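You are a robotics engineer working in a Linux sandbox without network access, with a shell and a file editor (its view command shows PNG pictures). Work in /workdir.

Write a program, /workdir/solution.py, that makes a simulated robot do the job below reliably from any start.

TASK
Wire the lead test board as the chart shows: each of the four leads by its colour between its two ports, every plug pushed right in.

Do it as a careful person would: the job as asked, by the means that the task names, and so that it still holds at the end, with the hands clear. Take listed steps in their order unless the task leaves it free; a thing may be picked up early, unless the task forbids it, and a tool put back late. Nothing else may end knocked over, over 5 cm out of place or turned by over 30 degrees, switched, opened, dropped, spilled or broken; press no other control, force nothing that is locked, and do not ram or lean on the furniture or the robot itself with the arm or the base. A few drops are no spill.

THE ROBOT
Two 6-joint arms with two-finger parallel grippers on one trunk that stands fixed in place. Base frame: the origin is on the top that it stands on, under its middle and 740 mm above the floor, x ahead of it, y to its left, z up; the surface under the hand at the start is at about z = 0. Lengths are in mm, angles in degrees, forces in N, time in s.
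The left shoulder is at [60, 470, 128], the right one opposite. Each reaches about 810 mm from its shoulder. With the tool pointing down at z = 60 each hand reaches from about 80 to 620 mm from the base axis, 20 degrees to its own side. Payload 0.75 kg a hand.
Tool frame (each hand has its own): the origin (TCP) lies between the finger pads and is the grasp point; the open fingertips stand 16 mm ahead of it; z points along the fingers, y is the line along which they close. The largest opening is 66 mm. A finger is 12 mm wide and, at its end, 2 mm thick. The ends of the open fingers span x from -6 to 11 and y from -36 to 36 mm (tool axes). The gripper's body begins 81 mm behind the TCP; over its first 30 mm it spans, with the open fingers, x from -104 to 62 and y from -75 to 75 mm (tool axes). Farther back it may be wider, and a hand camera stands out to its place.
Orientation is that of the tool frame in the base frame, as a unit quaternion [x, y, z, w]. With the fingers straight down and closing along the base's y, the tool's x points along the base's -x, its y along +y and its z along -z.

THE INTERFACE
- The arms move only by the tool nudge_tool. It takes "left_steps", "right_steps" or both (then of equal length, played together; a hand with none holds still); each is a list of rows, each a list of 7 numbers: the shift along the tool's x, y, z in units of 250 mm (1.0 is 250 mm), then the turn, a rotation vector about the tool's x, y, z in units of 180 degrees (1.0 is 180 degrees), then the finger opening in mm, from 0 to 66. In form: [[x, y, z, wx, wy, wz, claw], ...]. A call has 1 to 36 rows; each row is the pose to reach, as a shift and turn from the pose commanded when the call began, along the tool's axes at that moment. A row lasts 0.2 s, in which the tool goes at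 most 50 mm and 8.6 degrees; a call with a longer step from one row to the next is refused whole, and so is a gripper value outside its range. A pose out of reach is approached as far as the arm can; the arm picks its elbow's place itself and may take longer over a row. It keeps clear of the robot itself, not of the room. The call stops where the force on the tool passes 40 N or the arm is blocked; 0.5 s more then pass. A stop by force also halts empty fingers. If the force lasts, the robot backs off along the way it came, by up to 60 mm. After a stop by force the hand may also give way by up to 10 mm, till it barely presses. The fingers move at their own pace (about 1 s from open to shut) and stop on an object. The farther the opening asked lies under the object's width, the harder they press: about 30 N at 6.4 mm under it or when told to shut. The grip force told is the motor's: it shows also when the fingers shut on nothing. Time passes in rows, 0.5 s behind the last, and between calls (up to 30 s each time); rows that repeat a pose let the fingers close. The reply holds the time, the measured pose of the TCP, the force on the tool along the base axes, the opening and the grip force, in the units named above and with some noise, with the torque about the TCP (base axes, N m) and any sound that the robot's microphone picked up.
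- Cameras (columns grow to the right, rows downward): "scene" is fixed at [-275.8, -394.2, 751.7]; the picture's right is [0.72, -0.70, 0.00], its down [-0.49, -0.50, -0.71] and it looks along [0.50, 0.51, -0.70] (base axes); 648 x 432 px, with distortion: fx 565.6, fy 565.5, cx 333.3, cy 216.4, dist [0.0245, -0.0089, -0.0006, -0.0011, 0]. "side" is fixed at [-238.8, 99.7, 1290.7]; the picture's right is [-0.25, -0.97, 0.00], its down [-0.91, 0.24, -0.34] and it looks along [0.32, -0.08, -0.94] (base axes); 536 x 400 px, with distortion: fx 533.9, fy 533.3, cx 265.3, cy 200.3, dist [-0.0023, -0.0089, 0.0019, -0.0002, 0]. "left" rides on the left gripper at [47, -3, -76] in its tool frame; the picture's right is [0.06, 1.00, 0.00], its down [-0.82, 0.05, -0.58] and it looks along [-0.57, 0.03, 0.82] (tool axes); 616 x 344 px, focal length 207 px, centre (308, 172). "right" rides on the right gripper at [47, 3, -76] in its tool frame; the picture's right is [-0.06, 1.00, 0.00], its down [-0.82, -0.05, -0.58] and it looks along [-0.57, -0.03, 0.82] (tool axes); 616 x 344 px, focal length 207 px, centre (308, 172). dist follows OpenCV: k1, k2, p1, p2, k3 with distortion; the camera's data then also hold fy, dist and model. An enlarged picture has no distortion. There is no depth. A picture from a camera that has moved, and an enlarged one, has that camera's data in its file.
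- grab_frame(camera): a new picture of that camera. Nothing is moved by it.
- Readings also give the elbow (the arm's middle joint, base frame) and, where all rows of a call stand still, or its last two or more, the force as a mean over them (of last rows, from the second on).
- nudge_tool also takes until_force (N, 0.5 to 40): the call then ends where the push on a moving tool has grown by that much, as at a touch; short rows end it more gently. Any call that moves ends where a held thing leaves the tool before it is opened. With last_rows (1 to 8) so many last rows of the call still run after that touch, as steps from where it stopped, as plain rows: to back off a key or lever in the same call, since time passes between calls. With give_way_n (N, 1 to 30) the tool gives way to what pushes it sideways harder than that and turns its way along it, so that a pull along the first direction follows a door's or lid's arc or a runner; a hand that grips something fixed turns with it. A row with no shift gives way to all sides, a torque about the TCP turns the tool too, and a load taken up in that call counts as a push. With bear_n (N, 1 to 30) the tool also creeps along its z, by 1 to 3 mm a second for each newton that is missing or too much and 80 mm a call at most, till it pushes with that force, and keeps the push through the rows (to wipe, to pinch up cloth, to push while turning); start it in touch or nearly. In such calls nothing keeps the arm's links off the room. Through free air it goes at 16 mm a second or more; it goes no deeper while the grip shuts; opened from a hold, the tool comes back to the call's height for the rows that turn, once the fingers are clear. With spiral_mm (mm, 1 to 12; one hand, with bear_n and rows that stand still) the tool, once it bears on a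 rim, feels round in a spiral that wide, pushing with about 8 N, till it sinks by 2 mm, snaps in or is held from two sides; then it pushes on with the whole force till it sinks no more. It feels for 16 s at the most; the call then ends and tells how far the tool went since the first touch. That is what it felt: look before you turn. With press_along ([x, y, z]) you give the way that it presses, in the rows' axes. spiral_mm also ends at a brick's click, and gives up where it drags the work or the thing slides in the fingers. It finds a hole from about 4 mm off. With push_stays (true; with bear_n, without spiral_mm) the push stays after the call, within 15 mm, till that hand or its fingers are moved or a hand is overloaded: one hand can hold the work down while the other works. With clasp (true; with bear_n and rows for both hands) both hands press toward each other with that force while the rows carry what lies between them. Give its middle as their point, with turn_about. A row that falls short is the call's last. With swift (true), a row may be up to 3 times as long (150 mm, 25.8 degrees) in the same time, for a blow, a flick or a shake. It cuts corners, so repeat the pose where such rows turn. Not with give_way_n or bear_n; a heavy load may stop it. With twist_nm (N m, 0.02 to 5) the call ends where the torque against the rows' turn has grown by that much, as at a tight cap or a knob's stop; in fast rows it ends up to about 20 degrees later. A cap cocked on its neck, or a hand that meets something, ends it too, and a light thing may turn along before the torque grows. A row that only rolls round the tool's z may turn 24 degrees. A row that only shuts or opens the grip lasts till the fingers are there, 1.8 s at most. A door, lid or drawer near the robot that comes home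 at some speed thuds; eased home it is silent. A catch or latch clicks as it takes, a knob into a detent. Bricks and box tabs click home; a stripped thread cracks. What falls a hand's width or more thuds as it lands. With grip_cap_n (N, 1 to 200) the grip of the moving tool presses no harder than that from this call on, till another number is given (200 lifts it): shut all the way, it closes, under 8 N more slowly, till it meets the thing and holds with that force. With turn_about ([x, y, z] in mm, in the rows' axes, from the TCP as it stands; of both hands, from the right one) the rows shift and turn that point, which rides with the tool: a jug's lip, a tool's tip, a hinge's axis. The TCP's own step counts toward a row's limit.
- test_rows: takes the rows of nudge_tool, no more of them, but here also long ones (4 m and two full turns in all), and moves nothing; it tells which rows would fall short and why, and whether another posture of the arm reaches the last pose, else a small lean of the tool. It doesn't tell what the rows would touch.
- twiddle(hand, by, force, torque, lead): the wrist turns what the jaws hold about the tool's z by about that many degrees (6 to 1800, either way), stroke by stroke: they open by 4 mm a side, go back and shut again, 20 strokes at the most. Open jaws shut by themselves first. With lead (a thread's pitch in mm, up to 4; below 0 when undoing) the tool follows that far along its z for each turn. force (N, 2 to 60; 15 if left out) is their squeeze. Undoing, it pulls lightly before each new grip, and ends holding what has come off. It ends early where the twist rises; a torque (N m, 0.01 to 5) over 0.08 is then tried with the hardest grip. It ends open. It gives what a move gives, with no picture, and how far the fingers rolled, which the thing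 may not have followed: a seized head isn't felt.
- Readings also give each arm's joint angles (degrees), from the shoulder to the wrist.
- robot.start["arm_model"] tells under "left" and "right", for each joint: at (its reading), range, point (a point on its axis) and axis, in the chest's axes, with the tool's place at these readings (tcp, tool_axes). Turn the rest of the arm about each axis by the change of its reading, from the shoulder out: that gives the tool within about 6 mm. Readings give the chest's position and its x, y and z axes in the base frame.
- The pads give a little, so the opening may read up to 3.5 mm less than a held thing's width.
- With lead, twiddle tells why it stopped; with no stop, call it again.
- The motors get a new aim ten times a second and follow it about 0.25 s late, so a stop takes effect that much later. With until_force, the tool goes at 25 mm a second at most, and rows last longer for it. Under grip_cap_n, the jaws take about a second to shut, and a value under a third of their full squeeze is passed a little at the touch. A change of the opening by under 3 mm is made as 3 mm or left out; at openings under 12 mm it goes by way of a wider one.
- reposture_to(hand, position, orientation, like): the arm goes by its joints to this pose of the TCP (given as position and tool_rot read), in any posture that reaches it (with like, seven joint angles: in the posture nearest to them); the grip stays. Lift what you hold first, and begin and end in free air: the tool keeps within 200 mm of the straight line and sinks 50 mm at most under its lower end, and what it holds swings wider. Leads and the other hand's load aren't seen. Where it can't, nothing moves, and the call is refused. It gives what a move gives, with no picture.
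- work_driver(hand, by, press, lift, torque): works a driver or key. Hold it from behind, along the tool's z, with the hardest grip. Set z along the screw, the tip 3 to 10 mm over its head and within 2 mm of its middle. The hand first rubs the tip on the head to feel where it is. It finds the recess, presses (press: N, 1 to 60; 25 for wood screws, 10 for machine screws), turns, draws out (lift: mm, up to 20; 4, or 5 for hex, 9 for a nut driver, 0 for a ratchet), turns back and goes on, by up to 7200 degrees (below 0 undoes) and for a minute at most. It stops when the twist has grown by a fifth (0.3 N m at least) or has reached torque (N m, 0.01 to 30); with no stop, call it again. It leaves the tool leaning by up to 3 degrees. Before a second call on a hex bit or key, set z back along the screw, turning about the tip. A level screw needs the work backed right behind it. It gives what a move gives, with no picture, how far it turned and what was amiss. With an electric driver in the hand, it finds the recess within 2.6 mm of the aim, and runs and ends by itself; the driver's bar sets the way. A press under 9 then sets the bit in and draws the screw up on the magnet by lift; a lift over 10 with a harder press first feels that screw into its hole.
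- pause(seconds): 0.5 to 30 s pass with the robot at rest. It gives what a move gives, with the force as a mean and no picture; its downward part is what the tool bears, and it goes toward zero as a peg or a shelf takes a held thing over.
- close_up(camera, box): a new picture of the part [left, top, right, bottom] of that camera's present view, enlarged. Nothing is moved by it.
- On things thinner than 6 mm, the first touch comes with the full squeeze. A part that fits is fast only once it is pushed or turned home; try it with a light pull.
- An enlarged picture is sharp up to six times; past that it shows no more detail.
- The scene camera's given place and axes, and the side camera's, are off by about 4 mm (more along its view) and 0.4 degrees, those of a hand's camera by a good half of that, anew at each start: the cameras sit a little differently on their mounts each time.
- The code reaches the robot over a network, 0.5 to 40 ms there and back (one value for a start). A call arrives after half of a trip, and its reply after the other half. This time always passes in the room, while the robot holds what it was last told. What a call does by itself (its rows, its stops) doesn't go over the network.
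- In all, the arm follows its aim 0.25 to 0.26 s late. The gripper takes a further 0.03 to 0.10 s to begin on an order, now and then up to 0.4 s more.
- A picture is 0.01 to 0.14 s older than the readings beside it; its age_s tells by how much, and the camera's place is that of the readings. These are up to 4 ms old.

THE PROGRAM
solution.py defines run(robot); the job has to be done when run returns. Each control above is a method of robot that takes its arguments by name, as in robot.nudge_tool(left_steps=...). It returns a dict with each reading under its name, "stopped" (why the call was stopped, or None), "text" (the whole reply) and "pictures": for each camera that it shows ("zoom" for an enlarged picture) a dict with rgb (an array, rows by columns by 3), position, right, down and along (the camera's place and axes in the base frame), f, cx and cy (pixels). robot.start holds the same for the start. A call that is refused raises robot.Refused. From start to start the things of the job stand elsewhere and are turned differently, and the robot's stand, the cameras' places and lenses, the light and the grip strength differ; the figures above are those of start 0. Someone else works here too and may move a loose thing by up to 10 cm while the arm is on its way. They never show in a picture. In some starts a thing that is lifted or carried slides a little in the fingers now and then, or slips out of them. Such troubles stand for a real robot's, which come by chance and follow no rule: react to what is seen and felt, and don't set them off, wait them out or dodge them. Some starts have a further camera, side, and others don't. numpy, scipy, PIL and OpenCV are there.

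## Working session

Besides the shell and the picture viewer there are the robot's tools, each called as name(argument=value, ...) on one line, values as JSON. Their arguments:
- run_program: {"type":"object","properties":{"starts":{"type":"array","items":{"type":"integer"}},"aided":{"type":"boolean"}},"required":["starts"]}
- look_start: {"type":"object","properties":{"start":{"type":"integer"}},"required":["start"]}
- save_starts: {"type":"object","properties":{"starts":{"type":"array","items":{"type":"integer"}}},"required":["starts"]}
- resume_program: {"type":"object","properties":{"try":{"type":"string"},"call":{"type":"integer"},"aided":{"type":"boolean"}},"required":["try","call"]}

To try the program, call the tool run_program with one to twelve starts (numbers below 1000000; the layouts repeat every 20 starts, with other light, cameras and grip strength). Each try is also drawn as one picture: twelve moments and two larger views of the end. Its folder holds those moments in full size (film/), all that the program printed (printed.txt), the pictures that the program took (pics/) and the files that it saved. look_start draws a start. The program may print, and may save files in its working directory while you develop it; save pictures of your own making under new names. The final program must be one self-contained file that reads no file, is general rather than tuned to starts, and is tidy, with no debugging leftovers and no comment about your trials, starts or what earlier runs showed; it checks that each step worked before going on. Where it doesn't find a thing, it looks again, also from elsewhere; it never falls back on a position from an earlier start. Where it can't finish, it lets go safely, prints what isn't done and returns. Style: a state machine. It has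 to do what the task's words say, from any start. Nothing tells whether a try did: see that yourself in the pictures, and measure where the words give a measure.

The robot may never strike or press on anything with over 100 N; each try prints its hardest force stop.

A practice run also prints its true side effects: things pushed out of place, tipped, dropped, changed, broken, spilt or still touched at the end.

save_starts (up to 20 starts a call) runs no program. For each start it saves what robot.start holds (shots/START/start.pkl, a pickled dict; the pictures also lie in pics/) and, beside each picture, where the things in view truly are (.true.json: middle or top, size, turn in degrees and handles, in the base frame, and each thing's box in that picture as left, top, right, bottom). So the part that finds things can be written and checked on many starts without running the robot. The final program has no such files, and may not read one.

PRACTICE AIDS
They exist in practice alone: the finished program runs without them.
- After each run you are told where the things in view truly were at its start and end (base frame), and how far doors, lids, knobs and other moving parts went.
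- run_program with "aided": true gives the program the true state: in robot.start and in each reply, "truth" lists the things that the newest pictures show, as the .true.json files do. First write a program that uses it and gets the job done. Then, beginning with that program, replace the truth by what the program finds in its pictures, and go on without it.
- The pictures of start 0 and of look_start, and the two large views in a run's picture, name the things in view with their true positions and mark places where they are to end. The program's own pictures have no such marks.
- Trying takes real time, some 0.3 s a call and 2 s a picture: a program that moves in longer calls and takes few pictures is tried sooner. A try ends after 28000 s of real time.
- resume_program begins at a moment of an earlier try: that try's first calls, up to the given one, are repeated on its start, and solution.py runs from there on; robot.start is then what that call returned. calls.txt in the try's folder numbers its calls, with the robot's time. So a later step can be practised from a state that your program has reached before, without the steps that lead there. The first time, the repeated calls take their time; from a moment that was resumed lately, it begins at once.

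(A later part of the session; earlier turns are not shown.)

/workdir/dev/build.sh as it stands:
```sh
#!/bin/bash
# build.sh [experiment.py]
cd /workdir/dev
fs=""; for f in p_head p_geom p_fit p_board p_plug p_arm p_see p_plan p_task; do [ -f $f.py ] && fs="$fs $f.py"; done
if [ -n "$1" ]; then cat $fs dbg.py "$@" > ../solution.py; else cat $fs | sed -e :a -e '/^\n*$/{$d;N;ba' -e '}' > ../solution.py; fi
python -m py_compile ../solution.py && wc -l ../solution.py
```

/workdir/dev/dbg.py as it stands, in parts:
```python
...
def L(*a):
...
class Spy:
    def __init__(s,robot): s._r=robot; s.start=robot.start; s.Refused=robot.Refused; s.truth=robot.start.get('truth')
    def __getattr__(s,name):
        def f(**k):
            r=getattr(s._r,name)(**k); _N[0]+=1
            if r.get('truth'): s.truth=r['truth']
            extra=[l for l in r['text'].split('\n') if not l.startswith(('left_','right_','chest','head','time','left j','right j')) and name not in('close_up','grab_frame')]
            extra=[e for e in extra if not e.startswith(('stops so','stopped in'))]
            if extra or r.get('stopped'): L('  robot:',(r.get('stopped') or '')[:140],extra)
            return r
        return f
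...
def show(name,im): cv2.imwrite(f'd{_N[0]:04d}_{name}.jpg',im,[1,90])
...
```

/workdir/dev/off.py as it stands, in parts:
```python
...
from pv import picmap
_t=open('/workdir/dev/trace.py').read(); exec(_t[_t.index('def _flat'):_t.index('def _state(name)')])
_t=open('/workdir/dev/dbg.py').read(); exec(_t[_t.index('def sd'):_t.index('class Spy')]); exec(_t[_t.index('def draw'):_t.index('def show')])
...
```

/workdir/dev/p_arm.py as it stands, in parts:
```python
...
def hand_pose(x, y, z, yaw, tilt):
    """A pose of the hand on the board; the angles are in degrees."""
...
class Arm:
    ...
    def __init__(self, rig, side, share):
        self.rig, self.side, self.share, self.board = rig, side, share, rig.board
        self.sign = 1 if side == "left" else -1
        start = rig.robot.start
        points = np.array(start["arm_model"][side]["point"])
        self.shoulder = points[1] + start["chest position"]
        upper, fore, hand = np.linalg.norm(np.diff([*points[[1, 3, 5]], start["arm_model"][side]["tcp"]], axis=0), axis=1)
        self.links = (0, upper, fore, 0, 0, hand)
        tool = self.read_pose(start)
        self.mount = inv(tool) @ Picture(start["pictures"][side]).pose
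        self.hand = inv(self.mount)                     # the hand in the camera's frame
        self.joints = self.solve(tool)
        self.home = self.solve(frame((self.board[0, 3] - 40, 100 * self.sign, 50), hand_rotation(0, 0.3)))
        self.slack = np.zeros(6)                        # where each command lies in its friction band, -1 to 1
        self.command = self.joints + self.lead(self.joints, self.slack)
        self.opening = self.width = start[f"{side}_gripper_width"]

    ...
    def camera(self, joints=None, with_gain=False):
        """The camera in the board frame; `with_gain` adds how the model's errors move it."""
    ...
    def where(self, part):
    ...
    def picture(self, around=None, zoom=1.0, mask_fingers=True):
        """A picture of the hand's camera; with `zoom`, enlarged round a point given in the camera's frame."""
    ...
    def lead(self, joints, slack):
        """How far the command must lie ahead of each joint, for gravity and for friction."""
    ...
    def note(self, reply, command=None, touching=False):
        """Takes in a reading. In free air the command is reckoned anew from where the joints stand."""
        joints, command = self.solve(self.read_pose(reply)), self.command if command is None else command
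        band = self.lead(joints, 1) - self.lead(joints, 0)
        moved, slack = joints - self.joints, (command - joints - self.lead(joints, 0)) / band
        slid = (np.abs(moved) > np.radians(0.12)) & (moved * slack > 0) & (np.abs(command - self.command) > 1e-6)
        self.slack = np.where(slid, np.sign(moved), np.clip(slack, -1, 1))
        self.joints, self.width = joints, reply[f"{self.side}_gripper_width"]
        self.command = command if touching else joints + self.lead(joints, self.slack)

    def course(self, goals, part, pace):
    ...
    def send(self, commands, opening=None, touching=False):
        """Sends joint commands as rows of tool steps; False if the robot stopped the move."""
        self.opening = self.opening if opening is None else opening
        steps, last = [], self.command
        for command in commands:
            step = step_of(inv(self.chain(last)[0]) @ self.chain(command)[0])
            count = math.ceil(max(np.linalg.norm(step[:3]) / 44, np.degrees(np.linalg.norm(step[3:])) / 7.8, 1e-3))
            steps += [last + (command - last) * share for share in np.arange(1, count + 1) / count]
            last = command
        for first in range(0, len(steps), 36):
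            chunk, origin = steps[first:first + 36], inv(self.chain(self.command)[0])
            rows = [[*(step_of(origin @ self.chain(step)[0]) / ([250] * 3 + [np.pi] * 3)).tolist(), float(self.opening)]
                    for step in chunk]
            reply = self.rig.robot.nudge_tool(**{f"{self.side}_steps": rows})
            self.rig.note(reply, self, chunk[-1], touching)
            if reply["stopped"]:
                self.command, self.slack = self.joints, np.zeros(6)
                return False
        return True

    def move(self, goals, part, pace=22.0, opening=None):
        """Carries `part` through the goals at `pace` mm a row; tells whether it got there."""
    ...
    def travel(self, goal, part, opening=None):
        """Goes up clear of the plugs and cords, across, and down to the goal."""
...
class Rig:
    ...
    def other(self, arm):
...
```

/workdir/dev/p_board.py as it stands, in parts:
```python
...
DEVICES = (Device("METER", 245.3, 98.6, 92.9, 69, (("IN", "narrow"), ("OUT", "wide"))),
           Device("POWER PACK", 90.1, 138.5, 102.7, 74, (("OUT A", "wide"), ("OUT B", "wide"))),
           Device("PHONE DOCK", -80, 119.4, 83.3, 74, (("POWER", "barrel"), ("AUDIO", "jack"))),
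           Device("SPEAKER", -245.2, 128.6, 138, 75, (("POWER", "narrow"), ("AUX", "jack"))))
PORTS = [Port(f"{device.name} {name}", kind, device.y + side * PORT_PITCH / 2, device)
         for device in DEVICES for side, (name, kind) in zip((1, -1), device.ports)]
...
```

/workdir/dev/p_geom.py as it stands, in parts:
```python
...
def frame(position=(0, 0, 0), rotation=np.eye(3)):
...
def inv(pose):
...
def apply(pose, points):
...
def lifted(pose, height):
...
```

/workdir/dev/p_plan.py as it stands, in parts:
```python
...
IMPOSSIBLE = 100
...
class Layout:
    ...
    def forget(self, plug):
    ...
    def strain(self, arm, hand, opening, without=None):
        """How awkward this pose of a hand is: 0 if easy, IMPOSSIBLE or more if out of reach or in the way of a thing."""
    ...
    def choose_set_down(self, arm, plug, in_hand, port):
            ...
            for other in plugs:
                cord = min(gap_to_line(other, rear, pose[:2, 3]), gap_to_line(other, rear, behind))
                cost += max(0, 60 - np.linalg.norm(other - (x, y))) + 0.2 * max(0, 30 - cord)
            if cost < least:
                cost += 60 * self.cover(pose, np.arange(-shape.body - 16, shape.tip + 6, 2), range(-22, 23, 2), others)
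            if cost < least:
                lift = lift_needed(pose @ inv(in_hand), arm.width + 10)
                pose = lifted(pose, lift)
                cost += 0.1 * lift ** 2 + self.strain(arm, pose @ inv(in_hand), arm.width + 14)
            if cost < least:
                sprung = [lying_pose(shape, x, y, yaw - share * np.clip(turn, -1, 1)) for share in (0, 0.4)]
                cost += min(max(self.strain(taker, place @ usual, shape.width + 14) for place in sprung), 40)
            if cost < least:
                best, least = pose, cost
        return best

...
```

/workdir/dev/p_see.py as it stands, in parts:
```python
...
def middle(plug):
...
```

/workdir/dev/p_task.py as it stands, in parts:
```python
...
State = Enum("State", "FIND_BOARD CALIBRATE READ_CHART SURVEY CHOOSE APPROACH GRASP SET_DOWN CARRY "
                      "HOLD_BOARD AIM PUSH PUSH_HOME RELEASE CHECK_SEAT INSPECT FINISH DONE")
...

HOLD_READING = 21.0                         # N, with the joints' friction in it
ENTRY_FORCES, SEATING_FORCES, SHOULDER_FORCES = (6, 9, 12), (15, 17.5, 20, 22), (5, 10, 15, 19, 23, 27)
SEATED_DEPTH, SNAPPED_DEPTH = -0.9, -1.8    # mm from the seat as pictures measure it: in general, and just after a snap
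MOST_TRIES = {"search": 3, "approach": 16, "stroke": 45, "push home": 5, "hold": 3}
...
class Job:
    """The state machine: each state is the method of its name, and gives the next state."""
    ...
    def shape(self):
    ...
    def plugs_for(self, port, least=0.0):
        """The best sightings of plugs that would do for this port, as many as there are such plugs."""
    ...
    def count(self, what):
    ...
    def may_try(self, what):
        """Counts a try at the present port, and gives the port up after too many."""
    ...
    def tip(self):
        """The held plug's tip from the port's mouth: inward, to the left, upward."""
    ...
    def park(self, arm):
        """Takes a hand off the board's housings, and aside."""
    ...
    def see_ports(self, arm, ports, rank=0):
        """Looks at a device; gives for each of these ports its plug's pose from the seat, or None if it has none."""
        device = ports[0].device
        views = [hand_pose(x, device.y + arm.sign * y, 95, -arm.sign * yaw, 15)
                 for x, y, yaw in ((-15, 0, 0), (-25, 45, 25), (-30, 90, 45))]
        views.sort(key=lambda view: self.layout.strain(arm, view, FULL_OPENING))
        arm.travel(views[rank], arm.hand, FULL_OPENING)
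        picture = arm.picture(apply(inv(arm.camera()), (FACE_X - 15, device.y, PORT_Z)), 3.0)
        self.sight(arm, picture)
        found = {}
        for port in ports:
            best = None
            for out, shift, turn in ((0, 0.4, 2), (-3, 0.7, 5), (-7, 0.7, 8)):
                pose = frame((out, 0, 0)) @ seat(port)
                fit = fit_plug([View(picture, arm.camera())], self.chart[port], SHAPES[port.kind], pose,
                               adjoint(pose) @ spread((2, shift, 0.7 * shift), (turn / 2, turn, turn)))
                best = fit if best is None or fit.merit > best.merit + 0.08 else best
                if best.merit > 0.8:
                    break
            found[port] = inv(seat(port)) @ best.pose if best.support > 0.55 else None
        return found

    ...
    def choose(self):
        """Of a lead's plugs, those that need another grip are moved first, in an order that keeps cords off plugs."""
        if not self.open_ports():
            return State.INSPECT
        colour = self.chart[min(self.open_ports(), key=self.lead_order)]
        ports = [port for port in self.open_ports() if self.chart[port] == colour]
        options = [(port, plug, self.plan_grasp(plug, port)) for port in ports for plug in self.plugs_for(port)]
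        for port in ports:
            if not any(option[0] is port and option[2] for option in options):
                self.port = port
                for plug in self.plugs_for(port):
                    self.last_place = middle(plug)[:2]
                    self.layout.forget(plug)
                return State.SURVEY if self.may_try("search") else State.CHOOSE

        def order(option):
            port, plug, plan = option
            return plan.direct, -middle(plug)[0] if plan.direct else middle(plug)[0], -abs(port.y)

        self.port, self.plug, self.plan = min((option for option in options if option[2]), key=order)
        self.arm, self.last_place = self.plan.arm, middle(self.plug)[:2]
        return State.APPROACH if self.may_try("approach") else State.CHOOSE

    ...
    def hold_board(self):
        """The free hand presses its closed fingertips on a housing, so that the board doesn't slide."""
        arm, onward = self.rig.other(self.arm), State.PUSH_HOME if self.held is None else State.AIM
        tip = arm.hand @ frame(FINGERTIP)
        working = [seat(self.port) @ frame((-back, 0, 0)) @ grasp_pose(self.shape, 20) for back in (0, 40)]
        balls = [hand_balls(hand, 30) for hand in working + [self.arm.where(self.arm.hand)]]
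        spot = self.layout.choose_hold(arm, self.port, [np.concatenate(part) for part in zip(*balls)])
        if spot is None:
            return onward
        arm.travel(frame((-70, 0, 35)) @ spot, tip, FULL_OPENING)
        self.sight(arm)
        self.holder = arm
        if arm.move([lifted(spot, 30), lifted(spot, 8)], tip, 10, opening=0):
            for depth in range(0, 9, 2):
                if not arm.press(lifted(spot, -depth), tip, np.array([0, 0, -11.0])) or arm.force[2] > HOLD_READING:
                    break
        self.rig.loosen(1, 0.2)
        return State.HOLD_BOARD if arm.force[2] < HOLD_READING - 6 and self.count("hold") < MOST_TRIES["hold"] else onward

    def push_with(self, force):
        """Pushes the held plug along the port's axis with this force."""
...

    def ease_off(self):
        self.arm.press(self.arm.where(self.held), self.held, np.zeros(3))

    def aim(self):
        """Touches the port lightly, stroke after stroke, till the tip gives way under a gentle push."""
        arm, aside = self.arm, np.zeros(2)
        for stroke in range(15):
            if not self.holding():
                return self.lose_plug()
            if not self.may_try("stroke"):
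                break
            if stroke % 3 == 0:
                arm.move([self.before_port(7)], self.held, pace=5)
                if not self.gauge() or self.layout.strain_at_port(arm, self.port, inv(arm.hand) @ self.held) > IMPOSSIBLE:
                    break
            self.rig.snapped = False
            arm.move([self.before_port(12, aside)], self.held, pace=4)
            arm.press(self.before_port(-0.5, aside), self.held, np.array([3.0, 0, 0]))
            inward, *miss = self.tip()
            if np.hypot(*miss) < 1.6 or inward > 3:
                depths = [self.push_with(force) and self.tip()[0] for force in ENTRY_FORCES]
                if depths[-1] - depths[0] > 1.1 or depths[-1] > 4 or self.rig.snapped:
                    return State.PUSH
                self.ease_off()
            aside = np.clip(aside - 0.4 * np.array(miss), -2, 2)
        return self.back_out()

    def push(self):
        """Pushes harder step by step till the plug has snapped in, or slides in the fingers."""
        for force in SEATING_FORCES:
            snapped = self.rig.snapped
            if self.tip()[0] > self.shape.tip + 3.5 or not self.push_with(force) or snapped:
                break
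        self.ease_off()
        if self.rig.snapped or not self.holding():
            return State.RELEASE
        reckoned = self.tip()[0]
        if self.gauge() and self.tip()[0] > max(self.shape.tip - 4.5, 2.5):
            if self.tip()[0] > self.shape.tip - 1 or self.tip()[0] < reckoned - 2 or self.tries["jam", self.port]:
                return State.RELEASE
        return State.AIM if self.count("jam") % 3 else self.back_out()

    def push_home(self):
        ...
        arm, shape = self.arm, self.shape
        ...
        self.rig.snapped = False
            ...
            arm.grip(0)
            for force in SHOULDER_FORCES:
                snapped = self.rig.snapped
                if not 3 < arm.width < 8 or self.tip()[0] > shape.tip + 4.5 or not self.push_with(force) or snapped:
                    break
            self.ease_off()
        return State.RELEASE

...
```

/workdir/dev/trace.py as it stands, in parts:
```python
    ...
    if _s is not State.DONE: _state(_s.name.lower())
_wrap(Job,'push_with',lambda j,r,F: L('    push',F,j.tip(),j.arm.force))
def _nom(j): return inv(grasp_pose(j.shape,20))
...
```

```bash
cd /workdir/runs; grep -rh "commanded pose" --include=*.txt . | cut -c1-420 | sort | uniq -c | sort -rn | head -8
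```

```text
      1 [97]   robot: stopped in row 3 (right hand): the force on the tool passed its limit at 40 N (the readings are from after the stop); the commanded pose is  []
      1 [80] spiral stopped in row 2 (right hand): it sank and bears again, or is held from two sides; the commanded pose is now the measured one 3.90
      1 [80]   robot: stopped in row 2 (right hand): it sank and bears again, or is held from two sides; the commanded pose is now the measured one ['the right tool went since the first touch: [7.1, 0.1, -2.2]', 'stopped in row 2 (right hand): it sank and bears again, or is held from two sides; the commanded pose is now the measured one']
      1 [47] spiral stopped in row 2 (left hand): it sank and bears again, or is held from two sides; the commanded pose is now the measured one 16.80
      1 [47]   robot: stopped in row 2 (left hand): it sank and bears again, or is held from two sides; the commanded pose is now the measured one ['the left tool went since the first touch: [11.2, 0.4, 1.2]', 'heard: snap', 'stopped in row 2 (left hand): it sank and bears again, or is held from two sides; the commanded pose is now the measured one']
      1 [44]   robot: stopped in row 2 (left hand): it sank and bears again, or is held from two sides; the commanded pose is now the measured one ['the left tool went since the first touch: [9.1, 0.9, -0.3]', 'heard: snap', 'stopped in row 2 (left hand): it sank and bears again, or is held from two sides; the commanded pose is now the measured one']
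      1 [239]   robot: stopped (right hand): the force on the tool passed its limit at 40 N (the readings are fro ['stopped (right hand): the force on the tool passed its limit at 40 N (the readings are from after the stop); the commanded pose is now the measured one']
      1 [133]   robot: stopped in row 1 (left hand): the force on the tool passed its limit at 48 N (the readings are from after the stop); the commanded pose is now the measured one ['stops so far: 1, the hardest at 48 N', 'stopped in row 1 (left hand): the force on the tool passed its limit at 48 N (the readings are from after the stop); the commanded pose is now the measured one']
```

```bash
cd /workdir/runs; for d in 017*; do echo $d; grep -A2 -B1 "heard: snap" $d/log.txt | grep -v "==\|--\|robot" | sed 's/^\[[0-9]*\] *push//' | tr -s ' ' | paste - - - | cut -c1-200; done
```

```text
017_start0
 17.50 [13.25 1. 0.65] [-21.7 -6.8 -5.3]	 20 [14.85 1.43 0.53] [-31.4 -10.7 -5.5]	 22 [15.06 1.55 0.49] [-31.7 -9.2 -12.6]
 15 [12.78 0.63 0.31] [-19. -8.7 -3.6]	 17.50 [14.92 0.9 0.21] [-28.7 -16. -0.7]	 20 [14.97 1.06 0.12] [-27.9 -11. -7.5]
 15 [3.55 0.26 0.07] [-20.7 -6.8 -5.1]	 17.50 [6.84 0.18 0.25] [-16.5 -5.6 -9.7]	 20 [7.36 0.16 0.25] [-28.6 -13.8 -5.8]
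 15 [ 7.06 0.44 -0.86] [-21.6 10. -2.4]	 17.50 [11.17 0.55 -1.21] [-18.4 1.9 -1.7]	 20 [11.28 0.64 -1.11] [-21. 0.1 -13.1]
 15 [10.7 0.3 0.3] [-14.9 -2.9 -2.1]	 17.50 [10.79 0.06 0.19] [-26. 12.7 0.3]	 15 [ 9.43 0.6 -0.31] [-15.9 4.8 -4.6]
 17.50 [10.6 0.61 -0.16] [-23.2 6.2 -9. ]	 15 [7.06 0.25 0.34] [-17.1 5.5 -5.8]	 17.50 [7.15 0.25 0.34] [-20.3 0.4 -0.6]
 15 [10.04 0.72 0.18] [-12.5 -4.1 -3.8]	 17.50 [10.15 0.75 0.09] [-25.4 6.5 -0.7]	
017_start19
 20 [14.96 -0.11 0.82] [-26.1 -4.7 -4.7]	 22 [17.06 -0.11 0.69] [-33.6 -9.4 -1.6]	 15 [10.13 -0.03 1.32] [-24. -11.9 1. ]
 17.50 [14.73 0.02 0.84] [-18.6 -6.3 -2.1]	 20 [15.43 -0.27 0.82] [-30.9 -14. -0.7]	 15 [ 7.28 -0.63 -0.05] [-16.2 -5.2 -4.3]
 17.50 [ 7.54 -0.52 0. ] [-27. -8.5 -7.2]	 17.50 [10.01 0.02 0.15] [-21.4 5.7 -1.2]	 20 [12.05 -0.04 0.19] [-30.2 12. -1.2]
 22 [12.15 -0.15 0.19] [-31. 13.3 -2. ]	 15 [10.97 -0.03 0.81] [-13.6 -7.1 1.3]	 17.50 [11.27 -0.23 0.71] [-30.9 23.5 -3.3]
 9 [ 4.34 -0.22 0.63] [-18.9 9.6 -1.4]	 12 [ 8.2 -0.4 0.22] [-16. 7.4 -2.7]	 15 [6.73 0.06 0.19] [-24.5 7.9 -4.1]
 17.50 [ 6.76 -0.13 0.19] [-32.1 6.9 1.5]	 17.50 [ 9.05 -0.14 0. ] [-25.2 9.1 -9. ]	 20 [11.46 0. -0.11] [-32.7 16.7 -0.5]
 22 [11.43 -0.04 -0.06] [-19.4 -3.9 -5. ]		
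017_start3
 15 [12.84 0.15 0.34] [-17.3 -6.2 -5. ]	 17.50 [14.54 0.12 0.28] [-32.8 -12.8 -2.3]	 20 [14.61 0.07 0.23] [-36.2 -14.3 1. ]
 15 [15.19 0.02 -0.3 ] [-20.2 -7. -8. ]	 15 [3.85 0.14 0.75] [-23.4 -11. -0.2]	 17.50 [4.04 0.23 0.7 ] [-33.8 -15.2 1.6]
 15 [8.48 0.27 0.64] [-15.2 2. -10.8]	 17.50 [10.19 0.44 0.66] [-31.4 11.1 -6.1]	 20 [10.31 0.45 0.54] [-33.4 10.1 -1.2]
 15 [10.94 0.66 0.34] [-27.3 14.7 -1.5]	 17.50 [11.04 0.57 0.16] [-34.2 19.1 -0.4]	 15 [ 9.65 -0.17 -0.17] [-19.7 4.4 -8. ]
 17.50 [10.23 -0.43 0.09] [-34.7 8.1 -6.6]	 15 [6.35 0.29 0.04] [-19.2 2.8 -7.5]	 17.50 [8.94 0.26 0.12] [-26.9 4.9 -4.3]
 15 [9.45 0.47 0.57] [-17.7 5.6 -6.2]	 17.50 [9.57 0.13 0.32] [-33.2 12.1 -3.9]	
017_start6
 15 [13.57 0.28 1.17] [-23.8 -2. -4. ]	 17.50 [16.38 -0.12 1.56] [-28.4 -4.4 -2.9]	 20 [18.29 -0. 2.31] [-29.9 -5.8 -3.8]
 15 [14.15 -0.16 1.5 ] [-23. -6.9 1.2]	 17.50 [16.14 -0.1 1.69] [-30. -14.4 -2.5]	 9 [ 4.83 -0.46 -0.09] [-20.3 -5.2 0.2]
 12 [ 8.87 -0.12 -0.02] [-23. -6.7 -4.1]	 15 [10.59 0.05 -0.67] [ -7.9 -14.9 -5.3]	 17.50 [10.7 -0.43 -0.48] [-30.7 18.2 -3.1]
 9 [6.37 0.22 0.73] [-16. -7.2 2. ]	 12 [10.97 0.23 0.55] [-18.8 -7.7 -2.1]	 15 [10.06 -0.14 0.3 ] [-23.5 8.7 -0.9]
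 17.50 [10.43 -0.28 0.27] [-34.9 15.3 -0.2]	 9 [ 2.68 -0.34 -0.28] [-10.3 -2.3 -2.9]	 12 [ 5.96 -0.02 -0.09] [-15.6 4.1 -1.5]
 15 [ 8.45 0.06 -0.13] [-21.2 8.2 -2.9]	 17.50 [11.43 -0.28 -0.31] [-29.3 15.2 -1.6]	 20 [11.52 -0.28 -0.55] [-20.6 -2.4 -8. ]
```

```bash
cd /workdir; cat > dev/e9.py <<'E'
import numpy as np
np.set_printoptions(precision=1,suppress=True,linewidth=200)
def run(robot):
    def rep(n,r): print(n,np.array(r['left_position']),np.array(r['left_force']),'|',np.array(r['right_position']),np.array(r['right_force']),(r.get('stopped') or '')[:300]); return r
    def rows(d,n,hold=1): 
        d=np.array(d,float)*[-1,1,-1]/250
        return [[*(d*(i+1)/n),0,0,0,0] for i in range(n)]+[[*d,0,0,0,0]]*hold
    rep('start',robot.start)
    rep('both',robot.nudge_tool(left_steps=rows([-160,60,-180],10),right_steps=rows([-160,-60,-180],10)))
    rep('right down',robot.nudge_tool(right_steps=rows([0,0,-62],14)))
    for i in range(8):
        r=rep('left down',robot.nudge_tool(left_steps=rows([0,0,-50 if i==0 else -14],7)))
        if r['stopped']: break
    rep('pause',robot.pause(seconds=1))
    rep('left null',robot.nudge_tool(left_steps=rows([0,0,0],3)))
    for i in range(4): rep('left up 25',robot.nudge_tool(left_steps=rows([0,0,25],3)))
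    for i in range(4): rep('right up 25',robot.nudge_tool(right_steps=rows([0,0,25],3)))
    for i in range(2): rep('left y 50',robot.nudge_tool(left_steps=rows([0,50,0],3)))
    for i in range(2): rep('right y -50',robot.nudge_tool(right_steps=rows([0,-50,0],3)))
    for i in range(2): rep('left down 25',robot.nudge_tool(left_steps=rows([0,0,-25],3)))
    for i in range(2): rep('right down 25',robot.nudge_tool(right_steps=rows([0,0,-25],3)))
E
cp dev/e9.py solution.py
```

```text
(no output)
```

run_program(starts=[4], aided=true)

```text
start 4: the program ran to its end; ended at 40 s after 25 calls; force stops 1, the hardest at 47 N; side effects: none; picture: runs/018_start4/film.png
truly, at the start (base frame, mm): red lead middle [252.0, -243.0, 10.0]; red wide plug middle [233.0, -99.0, 13.0], turned -1.0 degrees; red narrow plug middle [277.0, -100.0, 13.0], turned -1.0 degrees; yellow lead middle [261.0, 185.0, 10.0]; yellow wide plug middle [236.0, 42.0, 13.0], turned 179.0 degrees; yellow barrel plug middle [280.0, 40.0, 14.0], turned 179.0 degrees; blue lead middle [358.0, 182.0, 10.0]; blue wide plug middle [332.0, 39.0, 13.0], turned 179.0 degrees; blue narrow plug middle [376.0, 38.0, 13.0], turned 179.0 degrees; green lead middle [348.0, -245.0, 10.0]; green jack plug middle [329.0, -98.0, 14.0], turned -1.0 degrees; green jack plug middle [373.0, -99.0, 14.0], turned -1.0 degrees; lead test board middle [365.0, -32.0, 69.0], turned -91.0 degrees; wiring chart middle [645.0, -35.0, 133.0], turned -90.0 degrees
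truly, at the end (base frame, mm): red lead middle [252.0, -243.0, 10.0]; red wide plug middle [233.0, -99.0, 13.0], turned -1.0 degrees; red narrow plug middle [277.0, -100.0, 13.0], turned -1.0 degrees; yellow lead middle [261.0, 185.0, 10.0]; yellow wide plug middle [236.0, 42.0, 13.0], turned 179.0 degrees; yellow barrel plug middle [280.0, 40.0, 14.0], turned 179.0 degrees; blue lead middle [358.0, 182.0, 10.0]; blue wide plug middle [332.0, 39.0, 13.0], turned 179.0 degrees; blue narrow plug middle [376.0, 38.0, 13.0], turned 179.0 degrees; green lead middle [348.0, -245.0, 10.0]; green jack plug middle [329.0, -98.0, 14.0], turned -1.0 degrees; green jack plug middle [373.0, -99.0, 14.0], turned -1.0 degrees; lead test board middle [365.0, -32.0, 69.0], turned -91.0 degrees; blue polishing cloth middle [408.0, 474.0, 18.0], its own corners [[349.0, 547.0, 9.0], [387.0, 465.0, 1.0], [396.0, 419.0, 4.0], [462.0, 554.0, 1.0]], 26% lying open; purple t-shirt middle [469.0, -617.0, 44.0], its own corners (two of the hem, then the upper outer ends) [[562.0, -609.0, 4.0], [458.0, -636.0, 2.0], [549.0, -489.0, 12.0], [537.0, -677.0, 1.0]], the middle of its top edge [358.0, -586.0, 4.0], 12% lying open
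start [285.3  53.6 276.2] [ 0.1 -0.6 -1. ] | [ 320.5 -151.6  268.8] [-0.3  0.6  0.7] 
both [125.2 115.2  92.8] [  3.1 -10.6  -0.4] | [ 162.2 -212.7   88.2] [3.9 7.3 0.2] 
right down [125.  115.7  92.8] [ 2.2 -8.8 -0.9] | [ 162.  -211.4   33.4] [1.3 1.1 3.6] 
left down [125.1 114.1  54.4] [-1.2 -1.3  3.8] | [ 161.7 -211.9   33. ] [0.6 0.3 4. ] 
left down [125.2 113.2  40.9] [-0.2 -1.9  4.5] | [ 161.4 -212.3   32.7] [1.  0.  3.4] 
left down [124.9 113.5  27. ] [-0.4 -1.6  4.1] | [ 161.2 -212.6   32.4] [ 0.9 -0.6  2.7] 
left down [125.1 113.   17.7] [-1.   1.7 19.3] | [ 161.1 -213.    32.1] [-0.3 -1.   3.2] 
left down [125.6 115.6  17.8] [-0.4  5.5  7.5] | [ 161.2 -213.3   32. ] [ 0.4 -3.  -1.9] stopped in row 6 (left hand): the force on the tool passed its limit at 47 N (the readings are from after the stop); the commanded pose is now the measured one
pause [125.3 114.3  18. ] [-0.8  0.3  1. ] | [ 160.8 -213.1   32. ] [-1.   0.2  0.1] 
left null [125.4 114.2  18.1] [0.2 0.  0.6] | [ 160.9 -213.1   32. ] [-1.2 -0.1  0.2] 
left up 25 [124.9 117.6  32. ] [ 0.2  0.2 -6.9] | [ 160.9 -213.1   32.1] [0.  0.8 0.5] 
left up 25 [124.8 117.9  57.4] [-0.4  0.1 -6.3] | [ 161.  -213.1   32.1] [-0.8  0.3 -0.4] 
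left up 25 [125.1 117.2  82.2] [ 0.9  1.1 -6.5] | [ 161.  -213.1   32.1] [-0.8  0.   0.4] 
left up 25 [125.  117.7 107.2] [ 0.3 -0.6 -5.3] | [ 161.  -213.1   32.1] [-1.   0.7 -0.5] 
right up 25 [125.1 117.4 108.1] [ 0.1 -1.8 -5.5] | [ 159.7 -216.3   50.8] [ 1.  -0.9 -5.7] 
right up 25 [125.1 117.2 108.6] [ 0.9 -2.  -5.1] | [ 159.7 -215.3   75.1] [-1.1 -0.1 -6.4] 
right up 25 [125.  116.8 108.8] [ 0.5 -2.7 -3.8] | [ 159.6 -214.9  100. ] [-0.1  0.  -6.7] 
right up 25 [125.  116.6 109.3] [ 1.2 -2.4 -4.7] | [ 159.6 -214.8  124.5] [-0.1  1.5 -5.4] 
left y 50 [123.8 163.3 112.8] [ 1.  -9.5  0.8] | [ 159.8 -214.6  124.9] [-0.4  1.6 -5.7] 
left y 50 [124.6 212.4 114.9] [ 1.2 -8.8  0.6] | [ 159.8 -214.4  125.7] [ 0.8  2.  -5.6] 
right y -50 [124.6 212.7 114.8] [ 1.2 -7.3  0.8] | [ 161.9 -260.3  129.9] [ 2.7  8.  -0.4] 
right y -50 [124.6 212.9 114.7] [ 0.9 -8.9  0. ] | [ 163.  -310.7  131.1] [3.1 7.3 1.4] 
left down 25 [124.9 211.8  96.6] [-0.3 -0.7  4.7] | [ 162.8 -311.   130.9] [3.1 6.4 1.6] 
left down 25 [124.6 211.7  72. ] [-0.2 -0.6  4.8] | [ 162.7 -311.3  131.1] [ 2.2  6.  -0.3] 
right down 25 [124.5 211.9  71.6] [ 0.4 -0.3  4.8] | [ 162.2 -311.9  110. ] [-0.6  1.1  4.8] 
right down 25 [124.7 212.3  71.1] [-0.2 -0.5  4. ] | [ 162.4 -311.7   86. ] [1.4 0.  4.3]
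```

```bash
cd /workdir/runs; ls 017_start19 | grep -v "^c0\|^d0"; ls 017_start19/pics | tail -5; cat 017_start19/printed.txt; ls 017_start19/film; tail -3 017_start19/calls.txt; du -sh 017_start19; df -h /workdir | tail -1
```

```text
calls.txt
film
film.png
log.txt
pics
printed.txt
solution.py
start.pkl
451_right.png
453_zoom.json
453_zoom.png
454_right.json
454_right.png
All eight plugs are in as the chart shows.
00_0s.png
01_18s.png
02_53s.png
03_77s.png
04_101s.png
05_129s.png
06_173s.png
07_216s.png
08_268s.png
09_333s.png
10_439s.png
11_537s.png
408 534.8 s close_up
409 534.8 s grab_frame
410 536.5 s nudge_tool
51M	017_start19
/dev/vda        252G  2.6G   79G   4% /
```

```bash
cd /workdir/dev; python pv.py 017_start3 2 1.0 436 439 ; grep "port" ../runs/017_start3/log.txt | tail -8; grep -n close_up ../runs/017_start3/calls.txt | tail -4
```

```text
[437]     port METER OUT [ 0.43 -0.08  0.  ] [ 0.04  0.57 -0.59] 0.94
[437]     port METER IN [0.64 0.16 0.02] [-0.03  0.1   0.13] 0.94
[440]     port POWER PACK OUT A [-0.06  0.1  -0.01] [0.15 2.79 0.32] 0.82
[440]     port POWER PACK OUT B [-0.28  0.09 -0.03] [-0.13  1.97  0.74] 0.82
[444]     port PHONE DOCK POWER [-0.02  0.3   0.11] [0.   0.77 0.13] 0.92
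[444]     port PHONE DOCK AUDIO [0.28 0.18 0.03] [0.   0.48 0.73] 0.92
[447]     port SPEAKER POWER [ 0.25 -0.17 -0.02] [ 0.16  0.67 -2.29] 0.95
[447]     port SPEAKER AUX [ 0.73 -0.07  0.  ] [-0.    0.7  -0.61] 0.95
436:436 561.1 s close_up
439:439 563.1 s close_up
443:443 567.8 s close_up
446:446 569.6 s close_up
```

View /workdir/v/a.png

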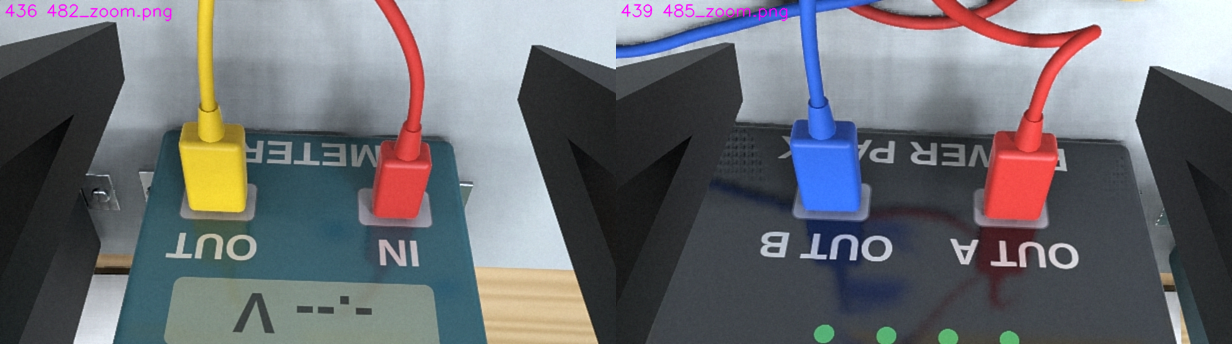

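```bash
cd /workdir/dev; python - <<'E'
import re
def sub(f,a,b,n=1):
    s=open(f).read(); assert s.count(a)>=1,(f,a); open(f,'w').write(s.replace(a,b) if n==0 else s.replace(a,b,n))
sub('p_arm.py','''        self.slack = np.zeros(6)                        # where each command lies in its friction band, -1 to 1
        self.command = self.joints + self.lead(self.joints, self.slack)
''','''        self.slack = np.zeros(6)                        # where each command lies in its friction band, -1 to 1
        self.command = self.joints + self.lead(self.joints, self.slack)
''')
sub('p_arm.py','''        """Takes in a reading. In free air the command is reckoned anew from where the joints stand."""''',
'''        """Takes in a reading. In free air, and after a stop, the command is reckoned anew from where the joints stand."""''')
sub('p_arm.py','''        self.slack = np.where(slid, np.sign(moved), np.clip(slack, -1, 1))
        self.joints, self.width = joints, reply[f"{self.side}_gripper_width"]
        self.command = command if touching else joints + self.lead(joints, self.slack)
''','''        self.slack = np.zeros(6) if reply["stopped"] else np.where(slid, np.sign(moved), np.clip(slack, -1, 1))
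        self.joints, self.width = joints, reply[f"{self.side}_gripper_width"]
        self.command = command if touching and not reply["stopped"] else joints + self.lead(joints, self.slack)
''')
sub('p_arm.py','''            if reply["stopped"]:
                self.command, self.slack = self.joints, np.zeros(6)
                return False
''','''            if reply["stopped"]:
                return False
''')
sub('p_task.py','''HOLD_READING = 21.0                         # N, with the joints' friction in it
ENTRY_FORCES, SEATING_FORCES, SHOULDER_FORCES = (6, 9, 12), (15, 17.5, 20, 22), (5, 10, 15, 19, 23, 27)
''','''FIRM_HOLD, WEAK_HOLD = 21.0, 11.0            # N as read, with the joints' friction in it
ENTRY_FORCES, SEATING_FORCES, SHOULDER_FORCES = (6, 9, 12), (15, 17.5, 20, 22), (5, 10, 15, 19, 23, 27)
SETTLING_FORCE = 14
''')
sub('p_task.py','arm.force[2] > HOLD_READING:','arm.force[2] > FIRM_HOLD:')
sub('p_task.py','''        return State.HOLD_BOARD if arm.force[2] < HOLD_READING - 6 and self.count("hold") < MOST_TRIES["hold"] else onward
''','''        return State.HOLD_BOARD if self.hold_again() else onward

    def hold_again(self):
        """Whether the holder hardly presses, as after a stop, and may have another try."""
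        return self.holder is not None and self.holder.force[2] < WEAK_HOLD and self.count("hold") <= MOST_TRIES["hold"]
''')
sub('p_task.py','''            if not self.may_try("stroke"):
                break
''','''            if self.hold_again():
                return State.HOLD_BOARD
            if not self.may_try("stroke"):
                break
''')
sub('p_task.py','''    def ease_off(self):
''','''    def push_till_snap(self, forces, most_depth):
        """Pushes harder step by step, till the plug snaps in or the hand goes on so far that it must be sliding."""
        for force in forces:
            if self.rig.snapped or self.tip()[0] > self.shape.tip + most_depth or not self.push_with(force):
                break
        if self.rig.snapped:
            self.push_with(SETTLING_FORCE)
        self.ease_off()

    def ease_off(self):
''')
sub('p_task.py','''        """Pushes harder step by step till the plug has snapped in, or slides in the fingers."""
        for force in SEATING_FORCES:
            snapped = self.rig.snapped
            if self.tip()[0] > self.shape.tip + 3.5 or not self.push_with(force) or snapped:
                break
        self.ease_off()
''','''        """Pushes the plug home. One that sticks is aimed anew; one that slides in the fingers is let go."""
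        self.push_till_snap(SEATING_FORCES, 3.5)
''')
sub('p_task.py','''            for force in SHOULDER_FORCES:
                snapped = self.rig.snapped
                if not 3 < arm.width < 8 or self.tip()[0] > shape.tip + 4.5 or not self.push_with(force) or snapped:
                    break
            self.ease_off()
''','''            if 3 < arm.width < 8:
                self.push_till_snap(SHOULDER_FORCES, 4.5)
''')
sub('p_task.py','''        for port in ports:
            if not any(option[0] is port and option[2] for option in options):
                self.port = port
                for plug in self.plugs_for(port):
                    self.last_place = middle(plug)[:2]
                    self.layout.forget(plug)
                return State.SURVEY if self.may_try("search") else State.CHOOSE
''','''        options = [option for option in options if option[2]]
        for port in ports:
            if not any(option[0] is port for option in options):
                self.port = port
                for plug in self.layout.lying:
                    if plug.colour == colour and not any(option[1] is plug for option in options):
                        self.last_place = middle(plug)[:2]
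                        self.layout.forget(plug)
                return State.SURVEY if self.may_try("search") else State.CHOOSE
''')
sub('p_task.py','min((option for option in options if option[2]), key=order)','min(options, key=order)')
sub('p_plan.py','''                cost += 0.1 * lift ** 2 + self.strain(arm, pose @ inv(in_hand), arm.width + 14)''','''                cost += 0.1 * lift ** 2 + self.strain(arm, pose @ inv(in_hand), arm.width + 14)''')
# trace
sub('trace.py',"L('    push',F,j.tip(),j.arm.force))","L('    push',F,j.tip(),j.arm.force,j.holder and j.holder.force[2]))")
sub('dbg.py',"            if r.get('truth'): s.truth=r['truth']\n","""            if r.get('truth'): s.truth=r['truth']; s.watch()
""")
sub('dbg.py',"    def __getattr__(s,name):\n","""    seen={}
    def watch(s):
        for t in s.truth:
            n=t['name']; c=np.array(t.get('centre',[0,0,0]))
            if n.endswith('lead') or 'green' in n: continue
            o=s.seen.get(n)
            if o is None or 'plug' in n and max(c[2],o[2])>22: s.seen[n]=c
            elif np.linalg.norm(c-o)>(25 if 'plug' in n else 6): L('  TRUTH moved',n,o,c,t.get('yaw')); s.seen[n]=c
    def __getattr__(s,name):
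""")
E
cat > top.py <<'E'


_fin=Job.finish
def _finish(j):
    for d in DEVICES:
        arm=j.rig.arms[d.y<0]; j.park(j.rig.other(arm))
        h=hand_pose(0,d.y,d.top+45,0,-8); cam=h@inv(arm.hand); h[0,3]+=65-cam[0,3]
        if j.layout.strain(arm,h,66)>=IMPOSSIBLE: L('top view out of reach',d.name); continue
        arm.travel(lifted(frame((-60,0,0))@h,10),arm.hand); arm.move([h],arm.hand)
        for p in PORTS:
            if p.device is d:
                pic=arm.picture(apply(inv(arm.camera()),(62,p.y,45)),7.0); show('top'+p.name.replace(' ',''),pic.rgb[...,::-1]); L('top',p.name,arm.camera()[:3,3],pic.focal[0])
        arm.move([lifted(frame((-80,0,0))@h,20)],arm.hand)
    return _fin(j)
Job.finish=_finish
E
./build.sh trace.py top.py; grep -n '"stopped"' p_*.py | head
```

```text
1850 ../solution.py
p_arm.py:204:        self.slack = np.zeros(6) if reply["stopped"] else np.where(slid, np.sign(moved), np.clip(slack, -1, 1))
p_arm.py:206:        self.command = command if touching and not reply["stopped"] else joints + self.lead(joints, self.slack)
p_arm.py:244:            if reply["stopped"]:
p_arm.py:261:        return arrived or (not self.rig.reply["stopped"] and self.move([goal], part))
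p_arm.py:268:            if self.rig.reply["stopped"] or here[2, 3] > goal[2, 3] + allowance:
```

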